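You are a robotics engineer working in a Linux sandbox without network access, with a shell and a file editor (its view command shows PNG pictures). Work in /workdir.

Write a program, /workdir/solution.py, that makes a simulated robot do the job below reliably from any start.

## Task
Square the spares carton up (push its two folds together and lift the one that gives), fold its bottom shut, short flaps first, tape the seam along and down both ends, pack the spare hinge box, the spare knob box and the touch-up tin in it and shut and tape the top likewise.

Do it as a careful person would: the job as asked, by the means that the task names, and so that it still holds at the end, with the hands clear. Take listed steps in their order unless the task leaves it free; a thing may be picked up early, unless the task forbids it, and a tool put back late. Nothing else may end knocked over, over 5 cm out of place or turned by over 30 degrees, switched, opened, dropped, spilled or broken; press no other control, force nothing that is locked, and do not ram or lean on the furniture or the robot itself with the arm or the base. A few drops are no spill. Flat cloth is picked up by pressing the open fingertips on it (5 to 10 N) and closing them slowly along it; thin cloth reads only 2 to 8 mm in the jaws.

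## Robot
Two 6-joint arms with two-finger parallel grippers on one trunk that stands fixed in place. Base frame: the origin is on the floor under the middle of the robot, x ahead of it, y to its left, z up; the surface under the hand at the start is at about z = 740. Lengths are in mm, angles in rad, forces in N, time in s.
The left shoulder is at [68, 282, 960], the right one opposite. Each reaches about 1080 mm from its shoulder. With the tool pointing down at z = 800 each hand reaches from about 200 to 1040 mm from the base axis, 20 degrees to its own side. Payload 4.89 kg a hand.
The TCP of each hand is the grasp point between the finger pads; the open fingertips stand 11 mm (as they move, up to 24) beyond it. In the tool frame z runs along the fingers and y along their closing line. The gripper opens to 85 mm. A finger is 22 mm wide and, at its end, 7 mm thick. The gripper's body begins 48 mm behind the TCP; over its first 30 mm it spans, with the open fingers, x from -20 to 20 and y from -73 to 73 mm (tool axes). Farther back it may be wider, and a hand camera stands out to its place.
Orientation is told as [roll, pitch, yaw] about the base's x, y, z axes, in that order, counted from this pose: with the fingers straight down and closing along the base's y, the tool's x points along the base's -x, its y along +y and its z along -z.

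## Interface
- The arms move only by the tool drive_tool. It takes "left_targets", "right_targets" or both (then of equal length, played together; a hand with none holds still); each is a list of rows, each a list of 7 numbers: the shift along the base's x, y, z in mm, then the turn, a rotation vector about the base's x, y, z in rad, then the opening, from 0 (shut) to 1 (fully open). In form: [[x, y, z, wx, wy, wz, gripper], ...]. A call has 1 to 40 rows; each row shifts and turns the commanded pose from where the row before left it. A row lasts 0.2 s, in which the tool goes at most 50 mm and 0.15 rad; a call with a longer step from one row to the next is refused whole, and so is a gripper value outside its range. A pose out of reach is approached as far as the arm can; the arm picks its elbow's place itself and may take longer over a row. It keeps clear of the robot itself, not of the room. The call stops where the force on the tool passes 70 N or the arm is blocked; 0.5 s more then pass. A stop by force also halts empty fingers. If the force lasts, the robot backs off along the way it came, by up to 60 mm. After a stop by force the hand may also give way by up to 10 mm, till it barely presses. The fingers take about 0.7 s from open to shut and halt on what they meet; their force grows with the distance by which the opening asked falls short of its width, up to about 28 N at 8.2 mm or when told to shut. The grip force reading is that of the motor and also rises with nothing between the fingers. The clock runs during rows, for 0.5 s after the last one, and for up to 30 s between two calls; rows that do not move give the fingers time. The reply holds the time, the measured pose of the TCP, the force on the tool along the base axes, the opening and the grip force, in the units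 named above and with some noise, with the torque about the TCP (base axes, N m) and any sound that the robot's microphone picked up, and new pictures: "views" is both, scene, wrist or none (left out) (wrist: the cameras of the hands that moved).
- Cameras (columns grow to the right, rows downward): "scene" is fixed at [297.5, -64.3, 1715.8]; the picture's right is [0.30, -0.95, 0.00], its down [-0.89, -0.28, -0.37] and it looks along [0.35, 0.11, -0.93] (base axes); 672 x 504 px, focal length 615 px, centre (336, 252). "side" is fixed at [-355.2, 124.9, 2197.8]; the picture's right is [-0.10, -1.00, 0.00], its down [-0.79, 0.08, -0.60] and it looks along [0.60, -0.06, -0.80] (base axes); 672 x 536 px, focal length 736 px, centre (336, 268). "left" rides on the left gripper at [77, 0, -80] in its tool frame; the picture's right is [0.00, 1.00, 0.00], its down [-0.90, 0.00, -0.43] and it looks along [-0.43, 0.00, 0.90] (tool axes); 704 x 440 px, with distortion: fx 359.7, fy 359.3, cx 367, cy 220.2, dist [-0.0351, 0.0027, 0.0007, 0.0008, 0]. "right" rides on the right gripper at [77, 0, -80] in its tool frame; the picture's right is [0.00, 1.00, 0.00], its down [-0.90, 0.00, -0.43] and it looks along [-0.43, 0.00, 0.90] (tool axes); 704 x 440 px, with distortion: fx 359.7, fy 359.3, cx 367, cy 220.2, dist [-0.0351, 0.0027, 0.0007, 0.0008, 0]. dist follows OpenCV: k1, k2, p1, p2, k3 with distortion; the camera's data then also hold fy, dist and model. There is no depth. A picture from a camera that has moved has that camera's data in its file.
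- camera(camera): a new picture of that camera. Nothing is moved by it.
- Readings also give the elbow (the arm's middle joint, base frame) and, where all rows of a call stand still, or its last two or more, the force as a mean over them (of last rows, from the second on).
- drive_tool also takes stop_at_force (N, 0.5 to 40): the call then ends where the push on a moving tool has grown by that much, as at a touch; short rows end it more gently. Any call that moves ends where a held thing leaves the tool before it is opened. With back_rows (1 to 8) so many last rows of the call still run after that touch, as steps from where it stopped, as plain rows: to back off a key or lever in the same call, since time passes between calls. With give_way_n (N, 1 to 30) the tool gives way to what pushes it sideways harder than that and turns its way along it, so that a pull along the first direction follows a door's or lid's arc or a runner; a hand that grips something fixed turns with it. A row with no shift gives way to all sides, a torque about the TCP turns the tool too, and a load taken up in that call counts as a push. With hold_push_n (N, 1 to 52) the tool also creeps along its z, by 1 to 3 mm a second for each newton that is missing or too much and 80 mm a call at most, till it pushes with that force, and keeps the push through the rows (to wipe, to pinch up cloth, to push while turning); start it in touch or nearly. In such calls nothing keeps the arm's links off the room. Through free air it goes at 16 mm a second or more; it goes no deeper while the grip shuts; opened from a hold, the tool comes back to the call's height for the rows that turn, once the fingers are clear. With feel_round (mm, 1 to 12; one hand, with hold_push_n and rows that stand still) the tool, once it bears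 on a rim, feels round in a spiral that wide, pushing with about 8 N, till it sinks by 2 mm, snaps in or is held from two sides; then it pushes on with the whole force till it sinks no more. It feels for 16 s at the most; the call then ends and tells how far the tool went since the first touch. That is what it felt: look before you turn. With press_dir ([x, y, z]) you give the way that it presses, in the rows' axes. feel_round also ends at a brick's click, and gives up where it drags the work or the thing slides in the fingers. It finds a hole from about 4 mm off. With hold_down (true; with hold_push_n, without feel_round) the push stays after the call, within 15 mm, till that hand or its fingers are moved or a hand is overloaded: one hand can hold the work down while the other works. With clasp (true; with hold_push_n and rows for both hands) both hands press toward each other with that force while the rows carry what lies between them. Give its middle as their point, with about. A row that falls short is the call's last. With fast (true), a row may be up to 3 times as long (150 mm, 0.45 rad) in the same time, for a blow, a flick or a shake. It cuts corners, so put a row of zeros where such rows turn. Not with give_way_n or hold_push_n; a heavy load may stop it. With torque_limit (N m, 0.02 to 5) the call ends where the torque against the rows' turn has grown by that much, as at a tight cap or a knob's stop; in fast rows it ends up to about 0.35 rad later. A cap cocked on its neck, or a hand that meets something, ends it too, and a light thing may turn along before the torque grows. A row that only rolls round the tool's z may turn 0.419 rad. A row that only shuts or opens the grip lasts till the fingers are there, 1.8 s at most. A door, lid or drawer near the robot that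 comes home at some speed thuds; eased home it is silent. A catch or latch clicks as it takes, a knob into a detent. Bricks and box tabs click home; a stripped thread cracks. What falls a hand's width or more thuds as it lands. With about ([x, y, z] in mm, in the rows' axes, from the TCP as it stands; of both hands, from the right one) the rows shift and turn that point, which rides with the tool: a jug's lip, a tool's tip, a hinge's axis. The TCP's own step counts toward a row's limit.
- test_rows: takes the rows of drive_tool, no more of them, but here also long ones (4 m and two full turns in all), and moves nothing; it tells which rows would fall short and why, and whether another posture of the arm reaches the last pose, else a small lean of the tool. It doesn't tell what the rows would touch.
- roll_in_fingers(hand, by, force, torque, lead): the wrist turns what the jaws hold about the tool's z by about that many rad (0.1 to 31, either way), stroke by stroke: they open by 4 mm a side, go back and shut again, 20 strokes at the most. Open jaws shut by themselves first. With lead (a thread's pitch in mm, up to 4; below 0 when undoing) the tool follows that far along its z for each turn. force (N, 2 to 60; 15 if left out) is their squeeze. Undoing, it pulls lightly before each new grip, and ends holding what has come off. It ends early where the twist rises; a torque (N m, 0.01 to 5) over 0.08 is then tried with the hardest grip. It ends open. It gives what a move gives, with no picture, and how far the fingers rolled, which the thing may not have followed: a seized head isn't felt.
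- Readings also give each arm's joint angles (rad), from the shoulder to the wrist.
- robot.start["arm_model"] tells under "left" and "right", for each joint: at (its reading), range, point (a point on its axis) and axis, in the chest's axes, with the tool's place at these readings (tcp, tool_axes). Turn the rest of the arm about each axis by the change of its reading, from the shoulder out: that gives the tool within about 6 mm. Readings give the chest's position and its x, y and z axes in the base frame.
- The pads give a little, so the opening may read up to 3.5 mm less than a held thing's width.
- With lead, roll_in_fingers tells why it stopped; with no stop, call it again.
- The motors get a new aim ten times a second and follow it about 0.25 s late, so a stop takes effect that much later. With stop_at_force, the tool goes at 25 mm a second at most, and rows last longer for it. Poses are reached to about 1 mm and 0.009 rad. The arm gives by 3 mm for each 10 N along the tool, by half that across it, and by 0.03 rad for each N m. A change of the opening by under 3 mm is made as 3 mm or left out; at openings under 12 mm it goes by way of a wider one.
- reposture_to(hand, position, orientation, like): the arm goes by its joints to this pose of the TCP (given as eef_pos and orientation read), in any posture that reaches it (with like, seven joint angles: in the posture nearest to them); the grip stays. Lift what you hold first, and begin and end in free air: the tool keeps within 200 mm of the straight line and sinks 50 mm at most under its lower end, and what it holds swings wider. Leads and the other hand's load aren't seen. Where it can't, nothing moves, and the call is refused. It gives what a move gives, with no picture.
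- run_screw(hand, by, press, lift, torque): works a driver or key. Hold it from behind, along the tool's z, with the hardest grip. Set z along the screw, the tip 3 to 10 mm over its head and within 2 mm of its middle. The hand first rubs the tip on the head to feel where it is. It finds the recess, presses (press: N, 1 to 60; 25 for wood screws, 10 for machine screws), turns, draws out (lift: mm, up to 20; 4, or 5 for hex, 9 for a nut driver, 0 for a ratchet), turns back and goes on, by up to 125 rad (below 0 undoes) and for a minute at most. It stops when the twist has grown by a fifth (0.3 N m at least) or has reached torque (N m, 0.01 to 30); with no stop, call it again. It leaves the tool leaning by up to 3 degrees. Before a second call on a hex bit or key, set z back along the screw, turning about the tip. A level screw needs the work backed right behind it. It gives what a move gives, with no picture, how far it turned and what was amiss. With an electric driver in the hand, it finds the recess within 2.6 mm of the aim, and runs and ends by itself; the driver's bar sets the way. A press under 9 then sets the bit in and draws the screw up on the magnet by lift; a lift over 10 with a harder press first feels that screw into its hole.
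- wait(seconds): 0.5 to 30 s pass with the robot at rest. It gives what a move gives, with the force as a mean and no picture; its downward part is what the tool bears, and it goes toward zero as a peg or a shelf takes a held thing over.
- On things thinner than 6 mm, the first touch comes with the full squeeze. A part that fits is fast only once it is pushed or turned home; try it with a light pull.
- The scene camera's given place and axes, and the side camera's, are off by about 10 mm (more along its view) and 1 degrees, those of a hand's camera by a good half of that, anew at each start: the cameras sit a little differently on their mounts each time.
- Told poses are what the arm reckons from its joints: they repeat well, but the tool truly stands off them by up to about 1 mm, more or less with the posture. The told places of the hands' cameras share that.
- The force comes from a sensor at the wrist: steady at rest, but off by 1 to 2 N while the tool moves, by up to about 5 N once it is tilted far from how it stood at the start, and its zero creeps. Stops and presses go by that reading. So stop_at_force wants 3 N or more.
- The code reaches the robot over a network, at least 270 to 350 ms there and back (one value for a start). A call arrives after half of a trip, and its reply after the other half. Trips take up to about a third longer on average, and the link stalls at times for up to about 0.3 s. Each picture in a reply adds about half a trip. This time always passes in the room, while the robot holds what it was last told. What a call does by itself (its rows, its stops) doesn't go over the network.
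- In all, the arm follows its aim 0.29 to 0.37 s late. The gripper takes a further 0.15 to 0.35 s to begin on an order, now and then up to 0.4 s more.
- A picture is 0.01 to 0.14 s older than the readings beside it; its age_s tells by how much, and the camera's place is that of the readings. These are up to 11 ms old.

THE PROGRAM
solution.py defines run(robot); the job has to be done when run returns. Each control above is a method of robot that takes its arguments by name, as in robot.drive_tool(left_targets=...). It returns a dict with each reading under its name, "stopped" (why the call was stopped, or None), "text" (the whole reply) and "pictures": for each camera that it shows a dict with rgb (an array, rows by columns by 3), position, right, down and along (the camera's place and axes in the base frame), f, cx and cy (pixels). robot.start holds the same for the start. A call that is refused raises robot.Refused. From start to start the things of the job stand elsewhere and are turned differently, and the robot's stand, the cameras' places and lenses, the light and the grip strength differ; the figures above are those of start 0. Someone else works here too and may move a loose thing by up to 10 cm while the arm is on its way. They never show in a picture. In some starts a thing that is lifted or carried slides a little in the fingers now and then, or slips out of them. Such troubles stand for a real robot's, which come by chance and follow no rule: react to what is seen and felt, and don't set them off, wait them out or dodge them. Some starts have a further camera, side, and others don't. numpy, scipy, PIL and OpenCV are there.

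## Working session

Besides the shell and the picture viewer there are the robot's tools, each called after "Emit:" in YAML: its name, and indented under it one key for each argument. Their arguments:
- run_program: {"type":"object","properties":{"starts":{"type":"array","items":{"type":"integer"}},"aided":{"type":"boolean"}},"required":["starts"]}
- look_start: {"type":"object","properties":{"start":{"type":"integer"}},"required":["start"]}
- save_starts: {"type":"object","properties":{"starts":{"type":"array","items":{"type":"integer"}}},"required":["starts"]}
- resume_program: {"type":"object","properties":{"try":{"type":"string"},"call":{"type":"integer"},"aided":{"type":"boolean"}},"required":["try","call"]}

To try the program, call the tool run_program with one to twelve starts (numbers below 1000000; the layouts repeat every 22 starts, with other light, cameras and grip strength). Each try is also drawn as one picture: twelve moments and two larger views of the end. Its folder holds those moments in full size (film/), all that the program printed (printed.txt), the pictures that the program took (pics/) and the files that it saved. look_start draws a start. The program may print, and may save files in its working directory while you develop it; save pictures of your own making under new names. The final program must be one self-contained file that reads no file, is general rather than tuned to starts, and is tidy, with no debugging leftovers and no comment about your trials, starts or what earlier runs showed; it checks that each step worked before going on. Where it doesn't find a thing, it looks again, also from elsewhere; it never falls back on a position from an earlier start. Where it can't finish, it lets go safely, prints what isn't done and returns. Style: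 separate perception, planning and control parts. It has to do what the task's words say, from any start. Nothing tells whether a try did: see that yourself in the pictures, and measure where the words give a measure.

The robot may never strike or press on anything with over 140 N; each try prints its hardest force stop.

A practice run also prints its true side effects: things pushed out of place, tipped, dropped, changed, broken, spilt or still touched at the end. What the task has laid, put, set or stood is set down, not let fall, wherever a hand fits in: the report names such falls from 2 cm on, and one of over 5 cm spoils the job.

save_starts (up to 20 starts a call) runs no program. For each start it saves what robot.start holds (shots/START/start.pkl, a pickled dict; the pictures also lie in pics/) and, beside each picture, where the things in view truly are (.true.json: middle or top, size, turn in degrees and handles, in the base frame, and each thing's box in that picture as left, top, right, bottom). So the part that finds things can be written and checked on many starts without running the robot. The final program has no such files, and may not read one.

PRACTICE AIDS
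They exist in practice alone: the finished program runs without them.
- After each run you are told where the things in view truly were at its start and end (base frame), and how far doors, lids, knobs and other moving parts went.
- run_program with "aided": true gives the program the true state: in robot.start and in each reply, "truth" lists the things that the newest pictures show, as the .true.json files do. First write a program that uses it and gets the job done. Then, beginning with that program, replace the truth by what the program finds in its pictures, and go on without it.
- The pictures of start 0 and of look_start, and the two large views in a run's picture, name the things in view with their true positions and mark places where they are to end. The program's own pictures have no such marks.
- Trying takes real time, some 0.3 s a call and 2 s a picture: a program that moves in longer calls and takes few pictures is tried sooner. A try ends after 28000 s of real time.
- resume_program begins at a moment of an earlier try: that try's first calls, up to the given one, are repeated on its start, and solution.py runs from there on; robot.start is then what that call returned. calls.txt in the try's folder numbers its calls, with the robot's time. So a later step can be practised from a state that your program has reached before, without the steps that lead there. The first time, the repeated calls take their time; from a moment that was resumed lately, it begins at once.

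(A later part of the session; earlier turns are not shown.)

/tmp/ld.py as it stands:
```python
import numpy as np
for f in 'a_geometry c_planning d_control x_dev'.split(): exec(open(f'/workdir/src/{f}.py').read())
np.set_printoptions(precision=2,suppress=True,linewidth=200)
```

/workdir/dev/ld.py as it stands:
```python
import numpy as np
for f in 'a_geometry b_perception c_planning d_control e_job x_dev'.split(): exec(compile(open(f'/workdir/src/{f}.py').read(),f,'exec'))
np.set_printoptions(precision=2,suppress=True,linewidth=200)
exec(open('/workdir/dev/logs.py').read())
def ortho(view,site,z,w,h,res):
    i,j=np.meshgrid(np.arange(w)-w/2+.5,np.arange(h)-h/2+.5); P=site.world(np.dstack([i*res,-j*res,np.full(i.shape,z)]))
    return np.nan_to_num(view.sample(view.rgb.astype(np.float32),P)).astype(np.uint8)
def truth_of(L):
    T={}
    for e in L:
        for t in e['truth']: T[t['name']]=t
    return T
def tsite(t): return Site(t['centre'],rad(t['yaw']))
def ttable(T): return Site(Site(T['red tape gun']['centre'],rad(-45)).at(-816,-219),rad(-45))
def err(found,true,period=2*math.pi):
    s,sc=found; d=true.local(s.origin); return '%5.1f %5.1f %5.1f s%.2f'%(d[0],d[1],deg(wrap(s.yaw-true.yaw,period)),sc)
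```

```bash
cd /workdir; cat src/c_planning.py | sed -n 1,420p
```

```text
# ======================================================================================
# Planning: kinematics and clearance
# ======================================================================================

JOINT_RANGE = np.array([[-2.967, 2.967], [-1.658, 1.955], [0.035, 2.862],
                        [-1.152, 4.765], [0.05, 2.967], [-3.054, 3.054]])
RIGHT_BASE = np.array([60.0, -420.0, 960.0])  # the left arm is the right one's mirror image
MIRROR = np.diag([1.0, -1.0, 1.0])
UPPER_ARM, FOREARM, WRIST_LINK, TOOL_LENGTH = 425.0, 392.0, 100.0, 242.0
SIDE_STEPS = (138.0, -131.0, 127.0)  # sideways offsets at the shoulder, elbow and wrist
FLANGE = np.array([[-1.0, 0, 0], [0, 0, 1], [0, 1, 0]])


def _about_x(a):
    c, s = math.cos(a), math.sin(a)
    return np.array([[1, 0, 0], [0, c, -s], [0, s, c]])


def _about_y(a):
    c, s = math.cos(a), math.sin(a)
    return np.array([[c, 0, s], [0, 1, 0], [-s, 0, c]])


def _about_z(a):
    c, s = math.cos(a), math.sin(a)
    return np.array([[c, -s, 0], [s, c, 0], [0, 0, 1]])


def arm_points(hand, q):
    """The corners of the arm's chain from its base to the TCP, and the tool's axes."""
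    plane = _about_z(q[0])
    upper = plane @ _about_y(q[1])
    fore = upper @ _about_y(q[2])
    wrist = fore @ _about_y(-q[3])
    R = wrist @ _about_x(-q[4]) @ _about_y(q[5]) @ FLANGE
    side = plane[:, 1]
    points = np.cumsum([RIGHT_BASE, side * SIDE_STEPS[0], upper[:, 2] * UPPER_ARM, side * SIDE_STEPS[1],
                        fore[:, 2] * FOREARM, side * SIDE_STEPS[2], wrist[:, 0] * WRIST_LINK,
                        R[:, 2] * TOOL_LENGTH], axis=0)
    return (points @ MIRROR, MIRROR @ R @ MIRROR) if hand == "left" else (points, R)


def joints_for(hand, pose):
    """The six joint angles that reach a pose with the elbow up, or None."""
    p, R = (MIRROR @ pose.p, MIRROR @ pose.R @ MIRROR) if hand == "left" else pose[:2]
    wrist = p - R[:, 2] * TOOL_LENGTH - RIGHT_BASE
    radius, side = math.hypot(wrist[0], wrist[1]), sum(SIDE_STEPS)
    if radius <= side:
        return None
    q0 = math.atan2(wrist[1], wrist[0]) - math.asin(side / radius)
    wrist, M = _about_z(-q0) @ wrist, _about_z(-q0) @ R @ FLANGE.T
    q4 = math.acos(np.clip(M[1, 1], -1, 1))
    pitch, q5 = math.atan2(-M[0, 1], -M[2, 1]), math.atan2(-M[1, 0], M[1, 2])
    x, z = wrist[0] - WRIST_LINK * math.cos(pitch), wrist[2] + WRIST_LINK * math.sin(pitch)
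    bend = (x * x + z * z - UPPER_ARM ** 2 - FOREARM ** 2) / (2 * UPPER_ARM * FOREARM)
    if abs(bend) > 1:
        return None
    q2 = math.acos(bend)
    q1 = math.atan2(x, z) - math.atan2(FOREARM * math.sin(q2), UPPER_ARM + FOREARM * bend)
    middle = JOINT_RANGE[3].mean()
    return np.array([q0, q1, q2, middle + wrap(q1 + q2 - pitch - middle), q4, q5])


def joint_margin(q):
    """How far the nearest joint is from the end of its range."""
    if q is None:
        return -1.0
    return float(min((q - JOINT_RANGE[:, 0]).min(), (JOINT_RANGE[:, 1] - q).min()))


def reaches(hand, *poses, margin=0.15):
    return all(joint_margin(joints_for(hand, pose)) >= margin for pose in poses)


def balls(a, b, radius, count):
    """A row of spheres (x, y, z, radius) from one point to another."""
    return np.column_stack([np.linspace(a, b, count), np.full(count, float(radius))])


def hand_balls(g):
    """Spheres round the gripper and its camera, in the tool's frame."""
    finger, link = 42.5 * g + 4, 39 + 11 * g
    return np.vstack([balls((0, 0, -255), (0, 0, -115), 43, 5),
                      balls((0, -link, -58), (0, link, -58), 23, 4),
                      balls((-38, 0, -100), (80, 0, -100), 26, 4),
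                      balls((0, finger, -25), (0, finger, 4), 12, 3),
                      balls((0, -finger, -25), (0, -finger, 4), 12, 3)])


def arm_balls(hand, q, g, load=None):
    """Spheres round an arm from its upper arm on; a load's spheres are given in the tool's frame."""
    points, R = arm_points(hand, q)
    tool = hand_balls(g) if load is None else np.vstack([hand_balls(g), load])
    tool[:, :3] = points[-1] + tool[:, :3] @ R.T
    return np.vstack([balls(points[1], points[2], 58, 9), balls(points[2], points[3], 60, 3),
                      balls(points[3], points[4], 44, 10), balls(points[4], points[5], 49, 4),
                      balls(points[5], points[6], 48, 3), tool])


TRUNK = np.vstack([balls((0, 0, 900), (20, 0, 1450), 50, 10), balls((60, -80, 1480), (60, 80, 1480), 75, 4),
                   balls((60, -330, 850), (60, 330, 850), 55, 12)])


def balls_gap(a, b):
    return float((np.linalg.norm(a[:, None, :3] - b[None, :, :3], axis=2) - a[:, None, 3] - b[None, :, 3]).min())


def furniture(table):
    """The leaflet, the rack behind it and the cabinet, placed from the table's near corner."""
    slope = math.atan2(96, 265)
    return {"leaflet": Block(table.at(440, 408, 125), table.R @ _about_x(-slope), np.array([260, 21, 141])),
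            "leaflet's stand": Block.on(table, (180, 420, 0), (700, 600, 230)),
            "rack": Block.on(table, (-20, 850, 0), (900, 1300, 260)),
            "cabinet": Block.on(table, (-800, 415, -740), (-110, 1300, 160))}


def table_block(table):
    return Block.on(table, (0, 0, -30), (1500, 1500, 0))


def thing_block(thing, pose):
    across = 2.3 if thing is TIN else 2
    return Block(pose.p, pose.R, np.array([thing.length / across, thing.width / across, thing.height / 2]))


def carton_block(site, form):
    corners = carton_panels(form).reshape(-1, 3)
    return Block.on(site, corners.min(axis=0), corners.max(axis=0))


def carton_boards(site, form):
    """A thin block for each of the carton's walls and flaps."""
    boards = []
    for panel in site.world(carton_panels(form)):
        a, b = panel[1] - panel[0], panel[3] - panel[0]
        R = axes(np.cross(a, b), a)
        boards.append(Block(panel.mean(axis=0), R, np.array([np.linalg.norm(a), np.linalg.norm(b), BOARD]) / 2))
    return boards


def thing_balls(thing, pose):
    """Spheres round a thing whose middle has this pose."""
    if thing is GUN:
        spheres = np.vstack([balls((-140, -16.5, 0), (-30, -16.5, 0), 18, 5), balls(ROLL, ROLL, 58, 1),
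                             balls((60, -30, -15), (135, -40, -15), 18, 4)])
    else:
        spheres = balls(-X * (thing.length / 2 - 26), X * (thing.length / 2 - 26), 28, 3)
    return np.column_stack([pose.p + spheres[:, :3] @ pose.R.T, spheres[:, 3]])


def clearance(joints, openings, blocks, loads=None, moving=HANDS):
    """The smallest gap from the arms to each other, and from the moving ones to the trunk and the blocks.

    A joint near the end of its range counts as a small gap, too.
    """
    arms = {hand: arm_balls(hand, q, openings[hand], (loads or {}).get(hand)) for hand, q in joints.items() if q is not None}
    gaps = [balls_gap(*arms.values())] if len(arms) == 2 else []
    for hand in joints.keys() & moving:
        gaps.append(150 * joint_margin(joints[hand]))
        if hand in arms:
            gaps += [block.gap(arms[hand]) for block in blocks] + [balls_gap(arms[hand][9:], TRUNK)]
    return min(gaps)


def pose_clearance(poses, blocks, loads=None):
    return clearance({hand: joints_for(hand, pose) for hand, pose in poses.items()},
                     {hand: 1.0 if pose.g is None else pose.g for hand, pose in poses.items()}, blocks, loads)


def first_free(hand, poses, blocks):
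    """The first of the poses that leaves the arm enough room."""
    for pose in poses:
        if pose_clearance({hand: pose}, blocks) >= 15:
            return pose
    raise Trouble(f"no room for the {hand} arm")


def rest_pose(hand):
    """Out of the way, high at the robot's side."""
    side = 1 if hand == "left" else -1
    return Pose(np.array([430.0, side * 520.0, 1170.0]), TOOL_DOWN)


def plan_travel(start, goal, openings, blocks, loads):
    """Poses for both hands that lead through free air, by the joints, to the goal poses.

    start holds both hands' poses, goal those of the hands that are to move.
    """
    def raised(poses, height):
        lifted = {hand: poses[hand].moved(Z * height) for hand in goal}
        return {hand: pose if reaches(hand, pose) else poses[hand] for hand, pose in lifted.items()}

    if not all(reaches(hand, pose, margin=0.03) for hand, pose in goal.items()):
        raise Trouble("a pose is out of reach")
    rest = {hand: rest_pose(hand) for hand in goal}
    low, high = sorted((start, goal), key=lambda poses: sum(poses[hand].p[2] for hand in goal))
    options = [[], [raised(low, 80)], [raised(high, 80)], [raised(start, 80), raised(goal, 80)],
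               [raised(start, 180), raised(goal, 180)], [rest], [raised(start, 100), rest, raised(goal, 100)]]
    options += [[{hand: rest[hand]}, {other: goal[other]}] for hand in goal for other in goal if other != hand]
    options += [[{other: goal[other]}] for other in goal if len(goal) == 2]

    def sweep(vias):
        now, states = {hand: joints_for(hand, start[hand]) for hand in HANDS}, []
        for via in [*vias, goal]:
            then = {**now, **{hand: joints_for(hand, pose) for hand, pose in via.items()}}
            if any(q is None for q in [*now.values(), *then.values()]):
                return []
            count = 1 + int(max(np.abs(then[hand] - now[hand]).max() for hand in HANDS) / 0.12)
            states += [{hand: now[hand] + (then[hand] - now[hand]) * k / count for hand in HANDS}
                       for k in range(1, count + 1)]
            now = then
        return states

    ends = min(clearance({hand: joints_for(hand, poses[hand]) for hand in HANDS}, openings, blocks, loads, goal)
               for poses in (start, {**start, **goal}))
    best_gap, best = -5.0 + min(ends, 0.0), None
    for vias in options:
        states = sweep(vias)
        gap = min((clearance(state, openings, blocks, loads, goal) for state in states), default=-math.inf)
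        if gap > best_gap:
            best_gap, best = gap, states
        if best_gap >= min(8.0 if loads.keys() & goal else 25.0, ends - 2.0):
            break
    if best is None:
        raise Trouble("no free way for the arms")
    path = [{hand: arm_points(hand, state[hand]) for hand in goal} for state in best[:-1]]
    return [{hand: Pose(points[-1], R, goal[hand].g) for hand, (points, R) in step.items()} for step in path] + [goal]


def plan_carry(hand, poses, goal, blocks, loads):
    """Poses that take a held thing to the goal straight, as low as there is room and tipping it no more than needed.

    poses holds where both hands are. The result is None if there is no such way.
    """
    start, whole = poses[hand], goal.R @ poses[hand].R.T
    tip = turn_between(np.eye(3), turn_onto(whole[2], Z))
    spin = turn_between(turn_by(tip), whole)[2]
    now, openings = {hand: joints_for(hand, poses[hand]) for hand in HANDS}, {hand: poses[hand].g for hand in HANDS}

    def gap(q):
        return clearance(now | {hand: q}, openings, blocks, loads, [hand])

    needed = min(8.0, *(gap(joints_for(hand, pose)) - 2 for pose in (start, goal)))
    for rise, angle in itertools.product((None, 0, 40, 120, 200), (spin, spin - math.copysign(2 * math.pi, spin))):
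        a, b = (pose.p if rise is None else np.array([*pose.p[:2], max(start.p[2], goal.p[2]) + rise])
                for pose in (start, goal))
        count = 2 + int(max(np.linalg.norm(b - a) / 28, math.hypot(angle, np.linalg.norm(tip)) / 0.12))
        path = [Pose(a + (b - a) * t, turn(Z, angle * t) @ turn_by(tip * t) @ start.R) for t in np.linspace(0, 1, count)]
        joints = [joints_for(hand, pose) for pose in (start, *path, goal)]
        if all(q is not None and gap(q) >= needed for q in joints) and np.abs(np.diff(joints[1:-1], axis=0)).max() < 0.5:
            return [{hand: pose} for pose in (*path, goal)]
    return None


# ======================================================================================
# Planning: where the hands go in each step
# ======================================================================================

ENDS = (("left", -1.0), ("right", 1.0))  # which hand works at which end of the carton
SIDES = (("left", 1.0), ("right", -1.0))  # ... and at which of its long sides


def tip_length(g):
    """How far the fingertips stand beyond the TCP at an opening."""
    return float(np.interp(g, [0.2, 0.4, 0.6, 0.8, 1.0], [24, 23, 21, 17, 11]))


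def tips_on(point, normal, R, g):
    """The pose in which the fingertips' leading edge touches a surface at this point."""
    edge = 11 * np.clip(-6 * (normal @ R[:, 0]), -1, 1)
    return Pose(point - R[:, 2] * tip_length(g) - R[:, 0] * edge, R, g)


def leaning(out, lean):
    """Fingers down, with the wrist leaning outward and the camera on the outer side."""
    return axes(-Z * math.cos(lean) - out * math.sin(lean), out)


def fold_poses(flat, gap=0.0, height=0.0, right_lean=rad(1)):
    """The fingers' flanks beside the two folds of the flat carton."""
    reach = {"left": LENGTH / 2, "right": LENGTH / 2 + WIDTH - 10 * math.tan(right_lean - rad(1))}
    poses = {}
    for hand, sign in ENDS:
        R = leaning(flat.e1 * sign, right_lean if hand == "right" else rad(1))
        tip = flat.at(sign * (reach[hand] + gap), 0, 2 + height)
        poses[hand] = Pose(tip - R[:, 2] * 23 + R[:, 0] * 11, R, 0.4)
    return poses


def opening_poses(site, angle, squeeze=0.0, ease=0.0):
    """The right hand behind the rising fold and the left at the other, with the end walls at this many degrees."""
    flat = fold_poses(site)
    fold = site.at(LENGTH / 2 + WIDTH * math.cos(rad(angle)), 0, 4 + WIDTH * math.sin(rad(angle)))
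    R = turn(site.e2, -rad(np.interp(angle, [25, 90, 150], [0, 42, 55]))) @ flat["right"].R
    aside, overlap = np.interp(angle, [6, 45], [11.5, 14]), np.interp(angle, [6, 45], [14, 10])
    right = Pose(fold + R[:, 0] * (aside - squeeze) - R[:, 2] * (overlap + ease), R, 0.4)
    tilt = turn(site.e2, -rad(np.interp(angle, [30, 100], [0, 30])))
    heel = -Z * 23 - site.e1 * 11
    left = Pose(flat["left"].p + heel - tilt @ heel + site.e1 * squeeze, tilt @ flat["left"].R, 0.4)
    return {"left": left, "right": right}


CLASP_LEAN = rad(32)
CLASP_SWING = (rad(52), rad(-38))  # where a quarter turn of the hands begins and ends
CARRY_SWING = rad(18)


def clasp_poses(site, height, swing, gaps=(0.0, 0.0), back=0.0):
    """Both hands' fingertips on the middles of the end walls; swing leans them toward the robot."""
    up, poses = turn(site.e1, swing) @ Z, {}
    for (hand, sign), gap in zip(ENDS, gaps):
        out = site.e1 * sign
        R = axes(-up * math.cos(CLASP_LEAN) - out * math.sin(CLASP_LEAN), out)
        poses[hand] = tips_on(site.at(sign * (LENGTH / 2 + BOARD + gap), 0, height), out, R, 0.8).backed(back)
    return poses


def flap_tips(crease, out, angle, radius, lean, g, gap=0.0):
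    """Fingertips on the outside of a flap that is bent inward by this many degrees from upright."""
    along = Z * math.cos(rad(angle)) - out * math.sin(rad(angle))
    normal = out * math.cos(rad(angle)) + Z * math.sin(rad(angle))
    return tips_on(crease + along * radius + normal * (BOARD + gap), normal, leaning(out, lean), g)


OVERBEND = 168.0  # degrees


def short_flap_poses(site, middle, angle, gap=0.0):
    """Both hands on the short flaps; middle is the height of the middle of the walls."""
    lean = rad(np.interp(angle, [120, 170], [25, 0]))
    return {hand: flap_tips(site.at(sign * LENGTH / 2, 0, middle + SHORT_CREASE), site.e1 * sign,
                            angle, 55, lean, 0.6, gap) for hand, sign in ENDS}


def long_flap_poses(site, middle, angle, gap=0.0):
    """Both hands on the faces of the long flaps, in line with each other."""
    return {hand: flap_tips(site.at(0, sign * WIDTH / 2, middle + LONG_CREASE), site.e2 * sign,
                            angle, 58, rad(25), 1.0, gap) for hand, sign in SIDES}


def seam_hold_pose(site, middle, gap=0.0):
    """The left hand's fingers, one on each long flap, near the left end."""
    return tips_on(site.at(-70, 0, middle + HALF_SHUT + gap), Z, leaning(-site.e1, rad(45)), 0.8)


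def side_hold_pose(site, middle, gap=0.0):
    """The left hand's fingers on the far long flap, out of the tape gun's way."""
    out = site.e2 * math.cos(rad(35)) - site.e1 * math.sin(rad(35))
    return tips_on(site.at(0, 68, middle + HALF_SHUT + gap), Z, leaning(out, rad(38)), 0.15)


GUN_SLANT = rad(48)  # the hand leans back over the handle, which then rests against the palm
GUN_IN_TOOL = axes(-Z * math.cos(GUN_SLANT) + X * math.sin(GUN_SLANT), X).T
GUN_GRIP = Pose(HANDLE, GUN_IN_TOOL.T)  # the hand's pose, from the gun's middle
GUN_LOAD = thing_balls(GUN, GUN_GRIP.inverse())
GUN_CARRY = 45.0  # how high the gun is carried as it lies
GUN_OPENING = 0.6
TILT_FIRST, TILT_LAST = 70.0, -10.0  # degrees, at the end wall where the tape begins and where it ends
TAPE_LEG = 66.0


def gun_grasp_pose(gun):
    return flat_pose(GUN, gun).then(GUN_GRIP)


def can_grasp(grasp):
    return reaches("right", grasp, grasp.backed(90), grasp.moved(Z * 90), margin=0.25)


def gun_drag_pose(gun):
    """A grip on the end of the handle, turned as far as the arm needs to reach a gun that lies far off."""
    butt = gun.shifted(-120, HANDLE[1])
    for yaw in (0, -5, 5, -10, 10, -15, 15, -20, -25):
        pose = Pose(butt.at(0, 0, GUN.height / 2), butt.shifted(0, 0, rad(yaw)).R @ GUN_IN_TOOL.T)
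        if can_grasp(pose):
            return pose
    raise Trouble("the tape gun is out of reach")


def gun_rest(home, spare=0.0):
    """The place most like the gun's own at which the arm can lay it down and take it up, with reach to spare."""
    toward = unit((RIGHT_BASE - home.origin) * (1, 1, 0))
    for share in np.arange(0, 3, 0.05):
        for sign in (-1, 1):
            site = Site(home.origin + toward * 50 * share, home.yaw + sign * rad(26) * share)
            if can_grasp(gun_grasp_pose(site)):
                return Site(site.origin + toward * spare, site.yaw)
    raise Trouble("the tape gun's place is out of reach")


class Station(NamedTuple):
    """A place of the roller's middle (along the carton, height), the way off the card there, and the gun's tilt."""
    place: np.ndarray
    normal: np.ndarray
    tilt: float


def seam_stations(top):
    """The roller's way in parts: up the right end and onto the top, along it, over its left edge, and down that end."""
    end = LENGTH / 2 + BOARD

    def station(along, height, degrees, tilt):
        normal = np.array([math.cos(rad(degrees)), math.sin(rad(degrees))])
        return Station(np.array([along, height]) + normal * ROLLER_RADIUS, normal, tilt)

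    leg, corner = np.linspace(top - TAPE_LEG, top - 6, 6), (20, 45, 70, 90)
    first = ([station(end, height, 0, TILT_FIRST) for height in leg]
             + [station(end - 1, top - 1, angle, TILT_FIRST) for angle in corner]
             + [station(along, top, 90, TILT_FIRST) for along in (112, 98, 80, 60)])
    second = [station(along, top, 90, np.interp(along, [-10, 50], [TILT_LAST, TILT_FIRST]))
              for along in (50, 38, 26, 14, 2, -10, -28, -46, -64, -82, -98, -112)]
    return (first, second, [station(1 - end, top - 1, 180 - angle, TILT_LAST) for angle in corner[::-1]],
            [station(-end, height, 180, TILT_LAST) for height in leg[::-1]])


def taping_pose(site, along, height, tilt):
    """The right hand's pose with the gun upright over the seam and its roller's middle at this place."""
    slope = rad(50 + tilt)
    nose = site.e1 * math.cos(slope) - Z * math.sin(slope)
    back = site.e1 * math.sin(slope) + Z * math.cos(slope)
```

```bash
cd /workdir; cat dev/pick.py; python3 dev/pick.py 2 0.8 044_start65:263 044_start65:264 044_start3:346 044_start3:355
```

```text
import sys; exec(open('/workdir/dev/ld.py').read())
# usage: pick.py cols scale RUN:n RUN:n ...
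ims=[];names=[];cache={}
for a in sys.argv[3:]:
    r,n=a.split(':'); L=cache.setdefault(r,None) or loadlog(f'/workdir/runs/{r}/log.pkl'); cache[r]=L
    e=min(L,key=lambda e:abs(e['n']-int(n))); ims.append(cv2.resize(e['pic']['rgb'],(704,440))); names.append(f"{r[4:]} {e['n']} {e['cam']} {e['tag']}")
sheet(ims,int(sys.argv[1]),float(sys.argv[2]),'/workdir/v/a.png',names)
```

View /workdir/v/a.png

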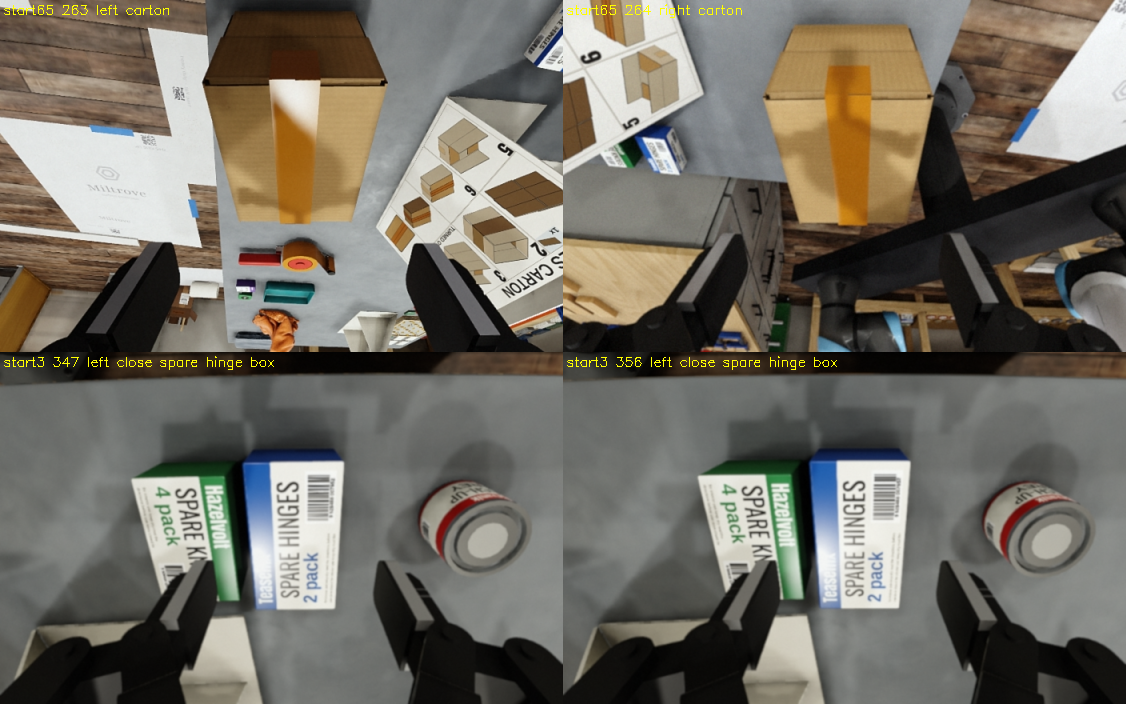

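```bash
cd /workdir; cat src/c_planning.py | sed -n 420,750p
```

```text
    back = site.e1 * math.sin(slope) + Z * math.cos(slope)
    gun = np.column_stack([nose, back, np.cross(nose, back)])
    return Pose(site.at(along, 0, height) + gun @ (HANDLE - ROLLER), gun @ GUN_IN_TOOL.T, 0.0)


def staging_poses(table, site, top, gun):
    """Beside the carton's right end: the gun as it lay at its site, then upright at the last and at the first tilt."""
    place = taping_pose(site, LENGTH / 2 + BOARD + 45, max(top - TAPE_LEG, 90), TILT_FIRST).p
    flat = Pose(table.at(table.local(place)[0], 100, GUN.height / 2 + GUN_CARRY), gun_grasp_pose(gun).R)
    return [flat] + [Pose(place, taping_pose(site, 0, 0, tilt).R) for tilt in (TILT_LAST, TILT_FIRST)]


HOVER = 80.0  # how high over its grasp the hand looks at an item
CARRY_HEIGHT = 55.0
OVER_FLAPS = 220.0


def item_grasp_pose(place, item, height=0.0):
    """From above across the item's width; place.e1 runs along its length, on the camera's side.

    A box is taken off its middle and the tin with a leaning wrist, so that the hand fits between the long flaps.
    """
    aside, depth, lean = (0, 2, rad(19)) if item is TIN else (10, 13, 0.0)
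    return Pose(place.at(aside, 0, item.height - depth + height), leaning(place.e1, lean))


def item_opening(item):
    return (item.width + 14) / 85


def choose_grasp(item, site, blocks, hand_now):
    """The way round to take an item that leaves the hand most room for the least turning, and that room."""
    yaws = np.arange(12) * math.pi / 6 if item is TIN else (site.yaw, site.yaw + math.pi)

    def room(place):
        grasp = item_grasp_pose(place, item).opened(item_opening(item))
        return min(25, *(pose_clearance({"left": grasp.moved(Z * height)}, blocks) for height in (0, HOVER)))

    place = max((Site(site.origin, yaw) for yaw in yaws),
                key=lambda place: room(place) - np.linalg.norm(turn_between(hand_now.R, item_grasp_pose(place, item).R)))
    return place, room(place)


def packing_place(site, item):
    """Where an item lies in the carton, and how high its foot is.

    All lie across the middle, the small box on the large one, where the short flaps swing past them.
    """
    across, yaw, foot = {HINGE_BOX: (-31.5, 90, BOARD), KNOB_BOX: (-31.5, 90, BOARD + HINGE_BOX.height),
                         TIN: (53, -90, BOARD)}[item]
    return site.shifted(0, across, rad(yaw)), foot


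def is_packed(item, pose, site):
    """Whether an item stands near enough to its place in the carton to leave room for the others and the flaps."""
    place, foot = packing_place(site, item)
    along, across, up = np.abs((pose.p - flat_pose(item, place, foot).p) @ site.R)
    if up > 9 or angle_between(pose.R[:, 2], Z) > rad(12):
        return False
    if item is TIN:
        return along < 26 and across < 110
    return along < 9 and across < 7 and abs(wrap(site_under(pose).yaw - place.yaw, math.pi)) < rad(10)


PARKING_LANE = 90.0  # from the table's left edge; this strip leads past the leaflet
LANE_END = 310.0  # from the table's front edge


def in_lane(table, point):
    along, back, _ = table.local(point)
    return along < 170 and back > LANE_END


def packing_way(table, site, item, now):
    """The hand's poses from where it lifted an item, out of the parking lane and over the far flap into the carton."""
    place, foot = packing_place(site, item)
    grasp, way = item_grasp_pose(place, item), []
    over = grasp.moved(Z * OVER_FLAPS + (site.origin - place.origin) / 2)
    if in_lane(table, now.p):
        end = table.at(PARKING_LANE, LANE_END, now.p[2] - TABLE_Z)
        way = [Pose(end, now.R), Pose(site.at(-20, 135, over.p[2] - TABLE_Z), grasp.R)]
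    return way + [over], [grasp.moved(Z * 110), grasp.moved(Z * foot)]


def is_parked(table, site):
    along, back, _ = table.local(site.origin)
    return along < 160 and back > 450


def parking_place(table, item, blocks):
    """The farthest free place on the strip of table to the left of the leaflet."""
    for back in range(690, 450, -10):
        place = table.shifted(PARKING_LANE, back, math.pi)
        grasp = item_grasp_pose(place, item).opened(item_opening(item))
        if pose_clearance({"left": grasp}, blocks) >= 12:
            return place
    raise Trouble(f"no free place for the {item.name}")


CAMERA_PLACE = np.array([77.0, 0.0, -80.0])  # of a hand's camera, in the tool's frame
CLEAR_SIGHT = axes((-0.25, 0.0, 0.968), Y)  # the line of sight that passes well over the fingers


def look_pose(eye, target, right):
    """The pose that puts the hand's camera at eye, looking at target, with this way to the picture's right."""
    R = axes(target - eye, right) @ CLEAR_SIGHT.T
    return Pose(eye - R @ CAMERA_PLACE, R, 1.0)


def overhead_poses(hand, target, distance, right, aside=0 * X):
    """Poses that look down on a point: from above and this far aside, then from more and more toward the shoulder."""
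    shoulder = MIRROR @ RIGHT_BASE if hand == "left" else RIGHT_BASE
    home = unit((shoulder - target) * (1, 1, 0))
    for slant, farther in itertools.product(np.radians([0, 8, 16, 24, 32, 40]), (0, 90)):
        eye = target + aside + (distance + farther) * (Z * math.cos(slant) + home * math.sin(slant))
        for roll in (0, 180, 30, -30, 150, -150):
            yield look_pose(eye, target, turn(Z, rad(roll)) @ right)


def end_view_poses(hand, site, form, higher=0.0):
    """Poses that look at the hand's end of the opened carton from outside and above."""
    sign = dict(ENDS)[hand]
    end, top = (carton_panels(form)[..., 0] * sign).max(), form.top + higher
    for out, up in ((150, 170), (115, 200), (70, 230)):
        for aside in (0, 50, -50, 100, -100):
            yield look_pose(site.at(sign * (end + out), aside, top + up), site.at(sign * end, 0, form.top - 30),
                            -site.e2 * sign)


AHEAD = Site((300, 0), rad(-45))  # round here the search for the table's corner begins
LOOKOUTS = {"left": ((170, 190), (430, 170), (90, 560)), "right": ((800, 200),)}  # places on the table


def calibration_poses(hand, table):
    """Views of the leaflet from all sides, with the wrist rolled this way and that."""
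    spots = {"left": [(110, 150, 320, 90), (200, 90, 400, 30), (290, 20, 290, 0), (410, 40, 300, -60), (300, 170, 400, -90)],
             "right": [(660, 100, 320, -45), (470, 170, 420, -90), (450, 10, 290, 0), (270, 110, 340, 30), (360, 70, 400, 90)]}
    target = table.at(420, 380, 110)
    for *place, roll in spots[hand]:
        eye = table.at(*place)
        yield look_pose(eye, target, turn(target - eye, rad(roll)) @ -table.e1)


def _turning_gaps(site, blocks):
    first, last = CLASP_SWING
    yield pose_clearance(fold_poses(site, 12), blocks)
    yield pose_clearance(clasp_poses(site, HALF_WIDE, first, (15, 85), 30), blocks)
    for height, swing in ((HALF_OPEN, first), (HALF_OPEN, last), (HALF_SHUT, last), (HALF_OPEN, CARRY_SWING)):
        yield pose_clearance(clasp_poses(site, height, swing, (15, 15), 50), blocks)
        yield pose_clearance(clasp_poses(site, height, swing), blocks)


def _taping_gaps(site, blocks):
    loads, wall = {"right": GUN_LOAD}, LENGTH / 2 + BOARD + ROLLER_RADIUS
    for middle in (HALF_OPEN, HALF_SHUT):
        top = middle + HALF_SHUT
        for along, height in ((-wall, top + 12), (-wall, top - TAPE_LEG)):
            yield 15 + pose_clearance({"left": side_hold_pose(site, middle),
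                                       "right": taping_pose(site, along, height, TILT_LAST)}, blocks, loads)
        yield pose_clearance({"left": seam_hold_pose(site, middle),
                              "right": taping_pose(site, wall + 25, top - TAPE_LEG, TILT_FIRST)}, blocks, loads)
        yield pose_clearance(clasp_poses(site, middle, CARRY_SWING, (15, 15), 50), blocks)
        yield pose_clearance(short_flap_poses(site, middle, 0, 15), blocks)
        yield pose_clearance(long_flap_poses(site, middle, 0, 15), blocks)


def choose_site(table, gaps, yaws):
    """The place near the table's front edge that leaves the arms the most room in the given poses."""
    blocks, least, best = furniture(table).values(), math.inf, None
    for along in range(180, 460, 20):
        for yaw in yaws:
            site = table.shifted(along, 140, rad(yaw))
            crowding = sum(math.exp(-gap / 8) for gap in gaps(site, blocks))
            if crowding < least:
                least, best = crowding, site
    if min(gaps(best, blocks)) < 0:
        raise Trouble("no room to work on the table")
    return best


def choose_sites(table):
    """Where the carton is squared and turned over, and where it is folded, packed and taped."""
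    return choose_site(table, _turning_gaps, (-20, -27, -34)), choose_site(table, _taping_gaps, (0, 4, 8, -4))



# ======================================================================================
# Planning: setting a fallen thing right
# ======================================================================================

TIGHT = -4.0  # the spheres round a hand are this much larger than the hand
BACK_OFF = 55.0


class Rescue(NamedTuple):
    """The hand's poses on its way to a fallen thing, the thing's width there, and the hand's pose to let it go."""
    way_in: list
    width: float
    release: Pose


def pinches(thing):
    """Where a thing can be gripped, from its middle: the point, the closing line and the width there."""
    if thing is GUN:
        for along, aside in itertools.product((0, -30), (0, -6, 6)):
            yield HANDLE + X * along + Z * aside, Y, HANDLE_WIDTH
            yield HANDLE + X * along + Y * aside, Z, HANDLE_HEIGHT
    elif thing is TIN:
        for k in range(12):
            yield from ((Z * height, turn(Z, k * math.pi / 12) @ X, thing.width) for height in (10, -10))
            yield turn(Z, k * math.pi / 6) @ X * 14, Z, thing.height
    else:
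        for along, aside in itertools.product(np.array([0, -1, 1]) * (thing.length / 2 - 18), (-1, 1)):
            yield X * along + Z * aside * 8, Y, thing.width
            yield X * along + Y * aside * 15, Z, thing.height


@functools.cache
def grips(thing):
    """The hand's poses on a thing, from its middle, in which only the fingers touch it; each with its width there."""
    skin, found = np.column_stack([SKINS[thing][::3], np.zeros(len(SKINS[thing][::3]))]), []
    for (point, line, width), angle, side in itertools.product(pinches(thing), np.arange(32) * math.pi / 16, (-1, 1)):
        along = turn(line, angle) @ (X if abs(line[2]) > 0.5 else Z)
        grip = Pose(point, axes(along, np.cross(line * side, along)), (width + (26 if thing is GUN else 13)) / 85)
        body = hand_balls(grip.g)[:-6]
        if balls_gap(np.column_stack([grip.p + body[:, :3] @ grip.R.T, body[:, 3]]), skin) >= TIGHT:
            found.append((grip, width))
    return found


def clears_table(pose):
    """Whether the hand's body and fingertips are clear of the table, also as the fingers close."""
    up, body = pose.R[2], hand_balls(pose.g)[:-6]
    tips = np.abs(up[:2]) @ (11, 42.5 * pose.g + 7) - up[2] * tip_length(pose.g - 0.15)
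    return up[2] < 0.3 and pose.p[2] - TABLE_Z > max(tips + 0.5, (body[:, 3] - body[:, :3] @ up).max() + TIGHT)


def room_at(hand, pose, blocks):
    """The room that the arm has in a pose low over the table, and on its way back from there."""
    if not (clears_table(pose) and reaches(hand, pose, pose.backed(BACK_OFF), pose.backed(BACK_OFF).moved(Z * 60))):
        return -math.inf
    if arm_points(hand, joints_for(hand, pose))[0][:-1, 2].min() < TABLE_Z + 60:
        return -math.inf
    return min(pose_clearance({hand: pose.backed(distance)}, blocks) for distance in (0, BACK_OFF))


def can_take(thing, site, blocks):
    """Whether a thing that lies flat at this site can be taken in the usual way."""
    if thing is not GUN:
        return choose_grasp(thing, site, blocks, rest_pose("left"))[1] >= 0
    grasp = gun_grasp_pose(site).opened(GUN_OPENING)
    return can_grasp(grasp) and room_at("right", grasp, blocks) >= 0


def ways_up(thing, up):
    """The ways up, in its own frame, in which to set down a thing that now has this way up; the best first.

    An item that is let go with a little of the turn still to come tips the rest by itself. The gun
    is stood on its nose where it cannot be laid flat at once. Last, a thing may just be moved.
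    """
    if thing is GUN:
        return [Z, GUN_STANDING, up]
    tipping = [turn(np.cross(Z, up), rad(short)) @ Z for short in (15, 30, 43)] if -0.7 < up[2] < 0.5 else []
    return [Z, *tipping, X, -X, up]


def spare_spots(thing, table, near, blocks):
    """Free places on the table for a thing, the nearest to a site first."""
    if thing is GUN:
        spots = [near] + [Site(table.at(along, back), near.yaw) for along in range(560, 841, 70) for back in (150, 210)]
        radius = 65
    else:
        spots = [Site(table.at(along, back), near.yaw) for along in range(90, 600, 40) for back in range(90, 700, 40)]
        radius = thing.length / 2 + 40
    free = [spot for spot in spots if all(block.gap(balls(*[spot.at(0, 0, 8)] * 2, radius, 1)) > 0 for block in blocks)]
    return sorted(free, key=near.distance)[:12]


def rescue_ways_in(thing, pose, blocks, boards):
    """Ways for the hand from free air to a grip on a fallen thing, the best first: the poses, the grip and the width.

    In boards, the carton is a set of walls; in blocks it is solid.
    """
    hand, ways = thing.hand, []
    for grip, width in grips(thing):
        grasp = pose.then(grip)
        room = room_at(hand, grasp, boards)
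        if room < TIGHT:
            continue
        for height in (40, 100, 160, 220):
            above = grasp.backed(BACK_OFF).moved(Z * height)
            room = min(room, *(pose_clearance({hand: way}, boards) for way in (above, grasp.moved(Z * height))))
            if room < TIGHT or pose_clearance({hand: above}, blocks) >= 10:
                break
        strain = (20 * abs(math.asin(grip.R[0, 2]) - GUN_SLANT) + 0.2 * np.linalg.norm(grip.p - HANDLE) if thing is GUN
                  else 5 * angle_between(grasp.R[:, 2], -Z) + 0.1 * np.linalg.norm(grip.p) + 0.3 * (pose.p[2] - grasp.p[2]))
        if room >= TIGHT:
            ways.append((strain - min(room, 8), [above, grasp.backed(BACK_OFF), grasp], grip, width))
    return [way[1:] for way in sorted(ways, key=lambda way: way[0])]


def set_downs(thing, level, ways, spots, blocks):
    """The poses, a level one turned and shifted to the spots, in which one of these ways' grips can set a thing down."""
    for spot, yaw in itertools.product(spots, (0, 3, -3, 6, 1, -1, 2, -2, 4, -4, 5, -5)):
        rest = Pose(spot.origin * (1, 1, 0), turn(Z, spot.yaw + yaw * math.pi / 6)).then(level)
        if ways and all(block.gap(thing_balls(thing, rest)) >= 5 for block in blocks):
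            fitting = (way for way in ways if room_at(thing.hand, rest.then(way[1]), blocks) >= 0)
            yield from ((rest, way) for way in itertools.islice(fitting, 1))


def plan_rescue(thing, pose, spots, blocks, boards, moves):
    """The first of at most so many moves that set a fallen thing right at one of the spots; or None."""
    ways = rescue_ways_in(thing, pose, blocks, boards)
    for up in ways_up(thing, pose.R[2]):
        upright, level = up[2] > 0.7, turn_onto(up, Z)
        level = Pose(Z * (TABLE_Z + under_middle(thing, level)), level)
        fitting = [way for way in ways if (upright or moves > 1) and clears_table(level.then(way[1]))][:24]
        for rest, (way_in, grip, width) in itertools.islice(set_downs(thing, level, fitting, spots, blocks),
                                                            None if upright else 36 // moves ** 2):
            if (can_take(thing, site_under(rest), blocks) if upright
                    else plan_rescue(thing, rest, spots[:3], blocks, boards, moves - 1)):
                return Rescue(way_in, width, rest.then(grip))
    return None
```

```bash
cd /workdir; sed -n '/STEP 7/,$p' runs/044_start65/out.txt | tail -32 | cut -c1-200; echo ======; grep -v "    roll" runs/044_start44/out.txt | sed -n '/STEP 1 /,/STEP 4/p;/STEP 10/,/STEP 13/p' | cut -c1-190
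```

```text
    roll [-122.5  201.5] -10 [ -0.  -10.2] [-0.9  7.2] #574 
    roll [-126.6  200.8] -10 [-0.  -9.1] [-0.2  0.1] #575 
    roll [-131.  198.] -10 [-0.  -9.1] [0.4 0.4] #576 
    roll [-133.8  193.6] -10 [-0.  -9.1] [-2.3  1.9] #577 
    roll [-135.5  184.5] -10 [-0.  -4.4] [-2.5  0.1] #578 
    roll [-135.5  172.5] -10 [ 5.7 -4.4] [-5.2  1.4] #581 rip 
    roll [-135.5  160.5] -10 [ 6.2 -4.4] [-6.   1.1] #582 rip 
    roll [-135.5  148.5] -10 [ 6.  -4.4] [-5.   1.1] #583 rip 
    roll [-135.5  136.5] -10 [ 6.7 -4.4] [-5.3  1.1] #584 
    roll [-135.5  124.5] -10 [ 7.1 -4.4] [-6.3  1. ] #585 
    roll [-135.5  140.5] -7 [ 6.7 -4.4] [-5.7  0.6] #587 
    roll [-135.5  140.5] -4 [ 6.7 -4.4] [-5.2 -0.8] #588 
    roll [-135.5  140.5] -1 [ 6.7 -4.4] [-6.6 -0.1] #589 snap 
  cut -1 snap #589 |l F[ 1.3 -0.1 16.3] w12.4 |r F[-8.  -2.3 -5.8] w23.2 
  put True 0.7 #596 |l F[ 0.8 -0.1  2. ] w12.4 |r F[-0.7 -1.1 -3.9] w23.2 
  close tape gun [1053.5 -399.1] 51 s0.91 err [ 2.3 -1.4] 0.2 z29 t0
  carton UPTURNED_SHUT #602 [-1.6  1.9] 0.6 s0.70 true [ -0.8 -86.4 136. ] y-0.5 t90 bbf=90 btf=2 fbf=90 lbf=90 lw=90 rbf=90
    tape the right end [44 44 43 42 42 43 42 41]
    tape the top [49 48 48 48 41 42 44 44 46 45 44 43 43 44 42 42 45 46 45 43 43 43 43 41]
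    tape the left end [14 13 13 11 11 11 10 11]
!! Trouble in the step 'tape its bottom': the tape is missing on the left end.
    tape the right end [44 44 43 42 42 43 42 41]
    tape the top [49 48 48 48 41 42 44 44 46 45 44 43 43 44 42 42 45 46 45 43 43 43 43 41]
    tape the left end [14 13 13 11 11 11 10 11]
  close tape gun [1053.3 -399.2] 51 s0.82 err [ 2.1 -1.3] -0.0 z29 t0
  gun #607 |l F[0.1 0.4 1. ] w85.2 |r F[-1.  -2.1  1.3] w23.2 
  carton UPTURNED_SHUT #610 [1.8 0.1] -0.1 s0.80 true [ -2.4 -86.5 136. ] y-0.4 t90 bbf=90 fbf=90 lbf=90 lw=90 rbf=90
  seam held -3.1 #614 |l F[-0.8 -0.7 20.7] w69.6 |r F[-1.1 -1.2 -5.5] w23.2 
!! Trouble in the step 'tape its bottom': the tape gun's roller does not meet the carton.
    STOP #639 stopped in row 4 (left hand): the held thing left the tool; the commanded pose is now the measured one [531.9   7.7 988.7] [ 842.4 -206.5 1154.6] 68.4 21.6 t1767
    STOP #641 stopped in row 18 (right hand): the held thing left the tool; the commanded pose is now the measured one [ 531.7    8.1 1083.6] [ 964.2 -363.9  935.7] 68.4 0.0 t1774
!! Trouble in letting go: a held thing left the fingers.
======
STEP 1 clear the working space #34 t88 real249
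  close spare knob box [511.6 280.6] -81 s0.82 err [1.5 0.3] 0.4 z20 t0
  close spare knob box [511.6 280.4] -81 s0.89 err [1.7 0.4] 0.5 z20 t0
  grip #42 |l F[-0.6 -0.1  0.6] w51.1 |r F[-0.1  0.4 -0.1] w85.1 
    STOP #44 stopped in row 23 (left hand): the held thing left the tool; the commanded pose is now the measured one [524.4 269.  822.5] [ 429.9 -519.9 1169.7] 47.2 85.1 t145
!! Trouble in the step 'clear the working space': a held thing left the fingers.
  inspect spare knob box #53 table [ 88.  314.1  20. ] up [0.0, -0.0, 1.0] yaw159 foot0 s0.42 err [0.2 0.8 0. ] truetilt 0 yaw 158.0
  no rescue; flat True
  inspect touch-up tin #62 table [162.8 207.4  21. ] up [-0.0, 0.0, 1.0] yaw123 foot0 s0.69 err [-0.7  0.5  0. ] truetilt 0 yaw 68.0
  no rescue; flat True
  close spare knob box [531.5 265.2] 158 s0.83 err [1.4 0.4] 0.3 z20 t0
  grip #67 |l F[-0.5 -0.2  1.8] w51.1 |r F[-0.2  0.5  0.6] w85.1 
  put True 0.3 #72 |l F[ 0.1 -0.2  0.5] w51.1 |r F[-0.1  0.5  0.1] w85.1 
  close spare knob box [800.6 527.9] 135 s0.79 err [0.9 1.1] 0.0 z20 t0
STEP 2 clear the working space #75 t234 real381
  close touch-up tin [510.2 136.5] 123 s0.73 err [-0.8  0.5] 0.0 z21 t0
  grip #80 |l F[-0.4 -0.4  1.2] w52.0 |r F[-0.3  0.3  0.2] w85.1 
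  put True -0.3 #85 |l F[-0.9 -0.5  0.9] w52.0 |r F[-0.3 -0.   0.6] w85.1 
  close touch-up tin [737.  465.5] 135 s0.72 err [-0.5 -0.1] 0.0 z21 t0
STEP 3 clear the working space #88 t268 real412
  close spare hinge box [372.5  80.7] -129 s0.94 err [1.4 0.4] 0.3 z20 t0
  grip #93 |l F[-1.1 -0.   1.3] w53.3 |r F[-0.   0.6  0.4] w85.1 
  put True -0.4 #98 |l F[ 0.6  0.4 -0.1] w53.3 |r F[-0.2  0.4  0.5] w85.1 
  close spare hinge box [674.5 400.4] 135 s0.69 err [1.4 0.8] -0.3 z20 t0
STEP 4 square the carton up #101 t304 real447
STEP 10 pack the spare hinge box #305 t827 real1096
  clasp 3 #310 |l F[-9.1 -1.4  1.2] w68.4 |r F[ 9.7 -1.1  1.8] w68.4 
  over #312 |l F[-9.  -5.6 -0.7] w68.4 |r F[ 8.5  2.  -0.4] w68.8 
  down True 54.1 #313 |l F[-2.7 -2.5  0.2] w68.4 |r F[ 2.6 -0.4  0.1] w68.4 
  carton UPRIGHT_OPEN #318 [1.6 0.7] -0.7 s0.68 true [-0.9 87.  52. ] y-0.1 t90 bbf=90 fbf=90 lbf=90 lw=89 rbf=90
  close spare hinge box [674.5 400.1] 135 s0.69 err [1.1 1. ] -0.1 z20 t0
  grip #324 |l F[-0.5 -0.8  3. ] w53.3 |r F[-0.6  0.5  0.2] w85.1 
  put True 1.0 #331 |l F[-0.3 -0.1  0.7] w53.3 |r F[0.  0.3 0.3] w85.1 
  packed spare hinge box [584.6 -73.8] 53 s0.94 err [1.3 0.3] 0.5 z24 t0
STEP 11 pack the spare knob box #334 t909 real1171
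  carton UPRIGHT_OPEN #337 [ 0.1 -0.5] -0.2 s0.67 true [-1.4 87.5 52. ] y0.1 t90 bbf=90 fbf=90 lbf=90 lw=89 rbf=90
  close spare knob box [800.6 527.9] 135 s0.80 err [0.9 1.1] 0.0 z20 t0
  grip #343 |l F[-0.4 -1.3  0.9] w51.1 |r F[-0.6  0.3  0.4] w85.1 
    STOP #344 stopped in row 3 (left hand): the held thing left the tool; the commanded pose is now the measured one [793.3 535.2 822.1] [ 429.6 -520.  1170.3] 46.8 85.1 t943
!! Trouble in the step 'pack the spare knob box': a held thing left the fingers.
  carton UPRIGHT_OPEN #347 [-0.6  2. ] 1.4 s0.67 true [ 1.2 85.5 52. ] y-1.3 t90 bbf=90 fbf=90 lbf=90 lw=89 rbf=90
  inspect spare knob box #355 table [ 91.8 690.1  20. ] up [0.0, 0.0, 1.0] yaw136 foot0 s0.68 err [0.4 0.3 0. ] truetilt 0 yaw 135.0
  no rescue; flat True
  inspect touch-up tin #363 table [ 89.9 601.   21. ] up [-0.0, 0.0, 1.0] yaw32 foot0 s0.68 err [0.9 0.8 0. ] truetilt 0 yaw 83.0
  no rescue; flat True
  carton UPRIGHT_OPEN #366 [ 0.2 -1.8] -1.1 s0.67 true [-0.6 87.3 52. ] y-0.2 t90 bbf=90 fbf=90 lbf=90 lw=89 rbf=90
  close spare knob box [803.1 526.7] 135 s0.90 err [-1.7  0.2] -0.1 z20 t0
  grip #373 |l F[-1.  -0.2  0.4] w51.1 |r F[-0.2  0.9  0.1] w85.1 
  put True 0.5 #381 |l F[-0.4 -0.4 -1.3] w51.1 |r F[-0.5  0.8  0.3] w85.1 
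  packed spare knob box [581.9 -72.3] -127 s0.93 err [-1.2 -1.1] 0.5 z64 t0
STEP 12 pack the touch-up tin #384 t1093 real1304
  carton UPRIGHT_OPEN #387 [0.3 0.1] 0.0 s0.69 true [-0.9 87.2 52. ] y-0.2 t90 bbf=90 fbf=90 lbf=90 lw=89 rbf=90
  close touch-up tin [737.4 465.2] 32 s0.72 err [-0.7 -0.5] 0.0 z21 t0
!! Trouble in the step 'pack the touch-up tin': a hand met something on its way in.
  carton UPRIGHT_OPEN #396 [-0.5 -0. ] -0.0 s0.67 true [-0.4 87.2 52. ] y-0.2 t90 bbf=90 fbf=90 lbf=90 lw=89 rbf=90
  close touch-up tin [746.2 413.5] 32 s0.70 err [-0.5  0.7] 0.0 z21 t0
  close touch-up tin [746.8 412.9] 32 s0.62 err [-1.1  0.2] 0.0 z21 t0
  grip #404 |l F[-0.5 -1.   0.5] w51.7 |r F[-0.5  0.6  0.3] w85.1 
    STOP #407 stopped in row 4 (left hand): the held thing left the tool; the commanded pose is now the measured one [564.1 215.8 873.8] [ 430.1 -519.8 1170.1] 46.8 85.1 t1166
!! Trouble in the step 'pack the touch-up tin': a held thing left the fingers.
  carton UPRIGHT_OPEN #410 [2.1 1.9] 1.1 s0.58 true [-0.9 85.3 52. ] y-1.3 t90 bbf=90 fbf=90 lbf=90 lw=89 rbf=90
  inspect touch-up tin #419 table [ 97.4 301.3  21. ] up [-0.0, -0.0, 1.0] yaw100 foot0 s0.68 err [-0.3 -0.   0. ] truetilt 0 yaw 91.0
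  no rescue; flat True
  carton UPRIGHT_OPEN #422 [-1.3 -1.7] -1.4 s0.65 true [-1.7 87.1 52. ] y0.0 t90 bbf=90 fbf=90 lbf=90 lw=89 rbf=90
  close touch-up tin [530.7 249.1] 100 s0.73 err [-0.9  0.3] 0.0 z21 t0
  grip #428 |l F[-0.7 -0.2  1. ] w51.7 |r F[-0.2  0.6  0.5] w85.1 
  put True 0.7 #433 |l F[ 0.5 -0.8  0.6] w51.7 |r F[-0.1  0.7  0.1] w85.1 
  packed touch-up tin [637.5  -9.8] -128 s0.57 err [-1.6  0.6] 0.0 z25 t0
STEP 13 fold its top shut #436 t1261 real1422
```

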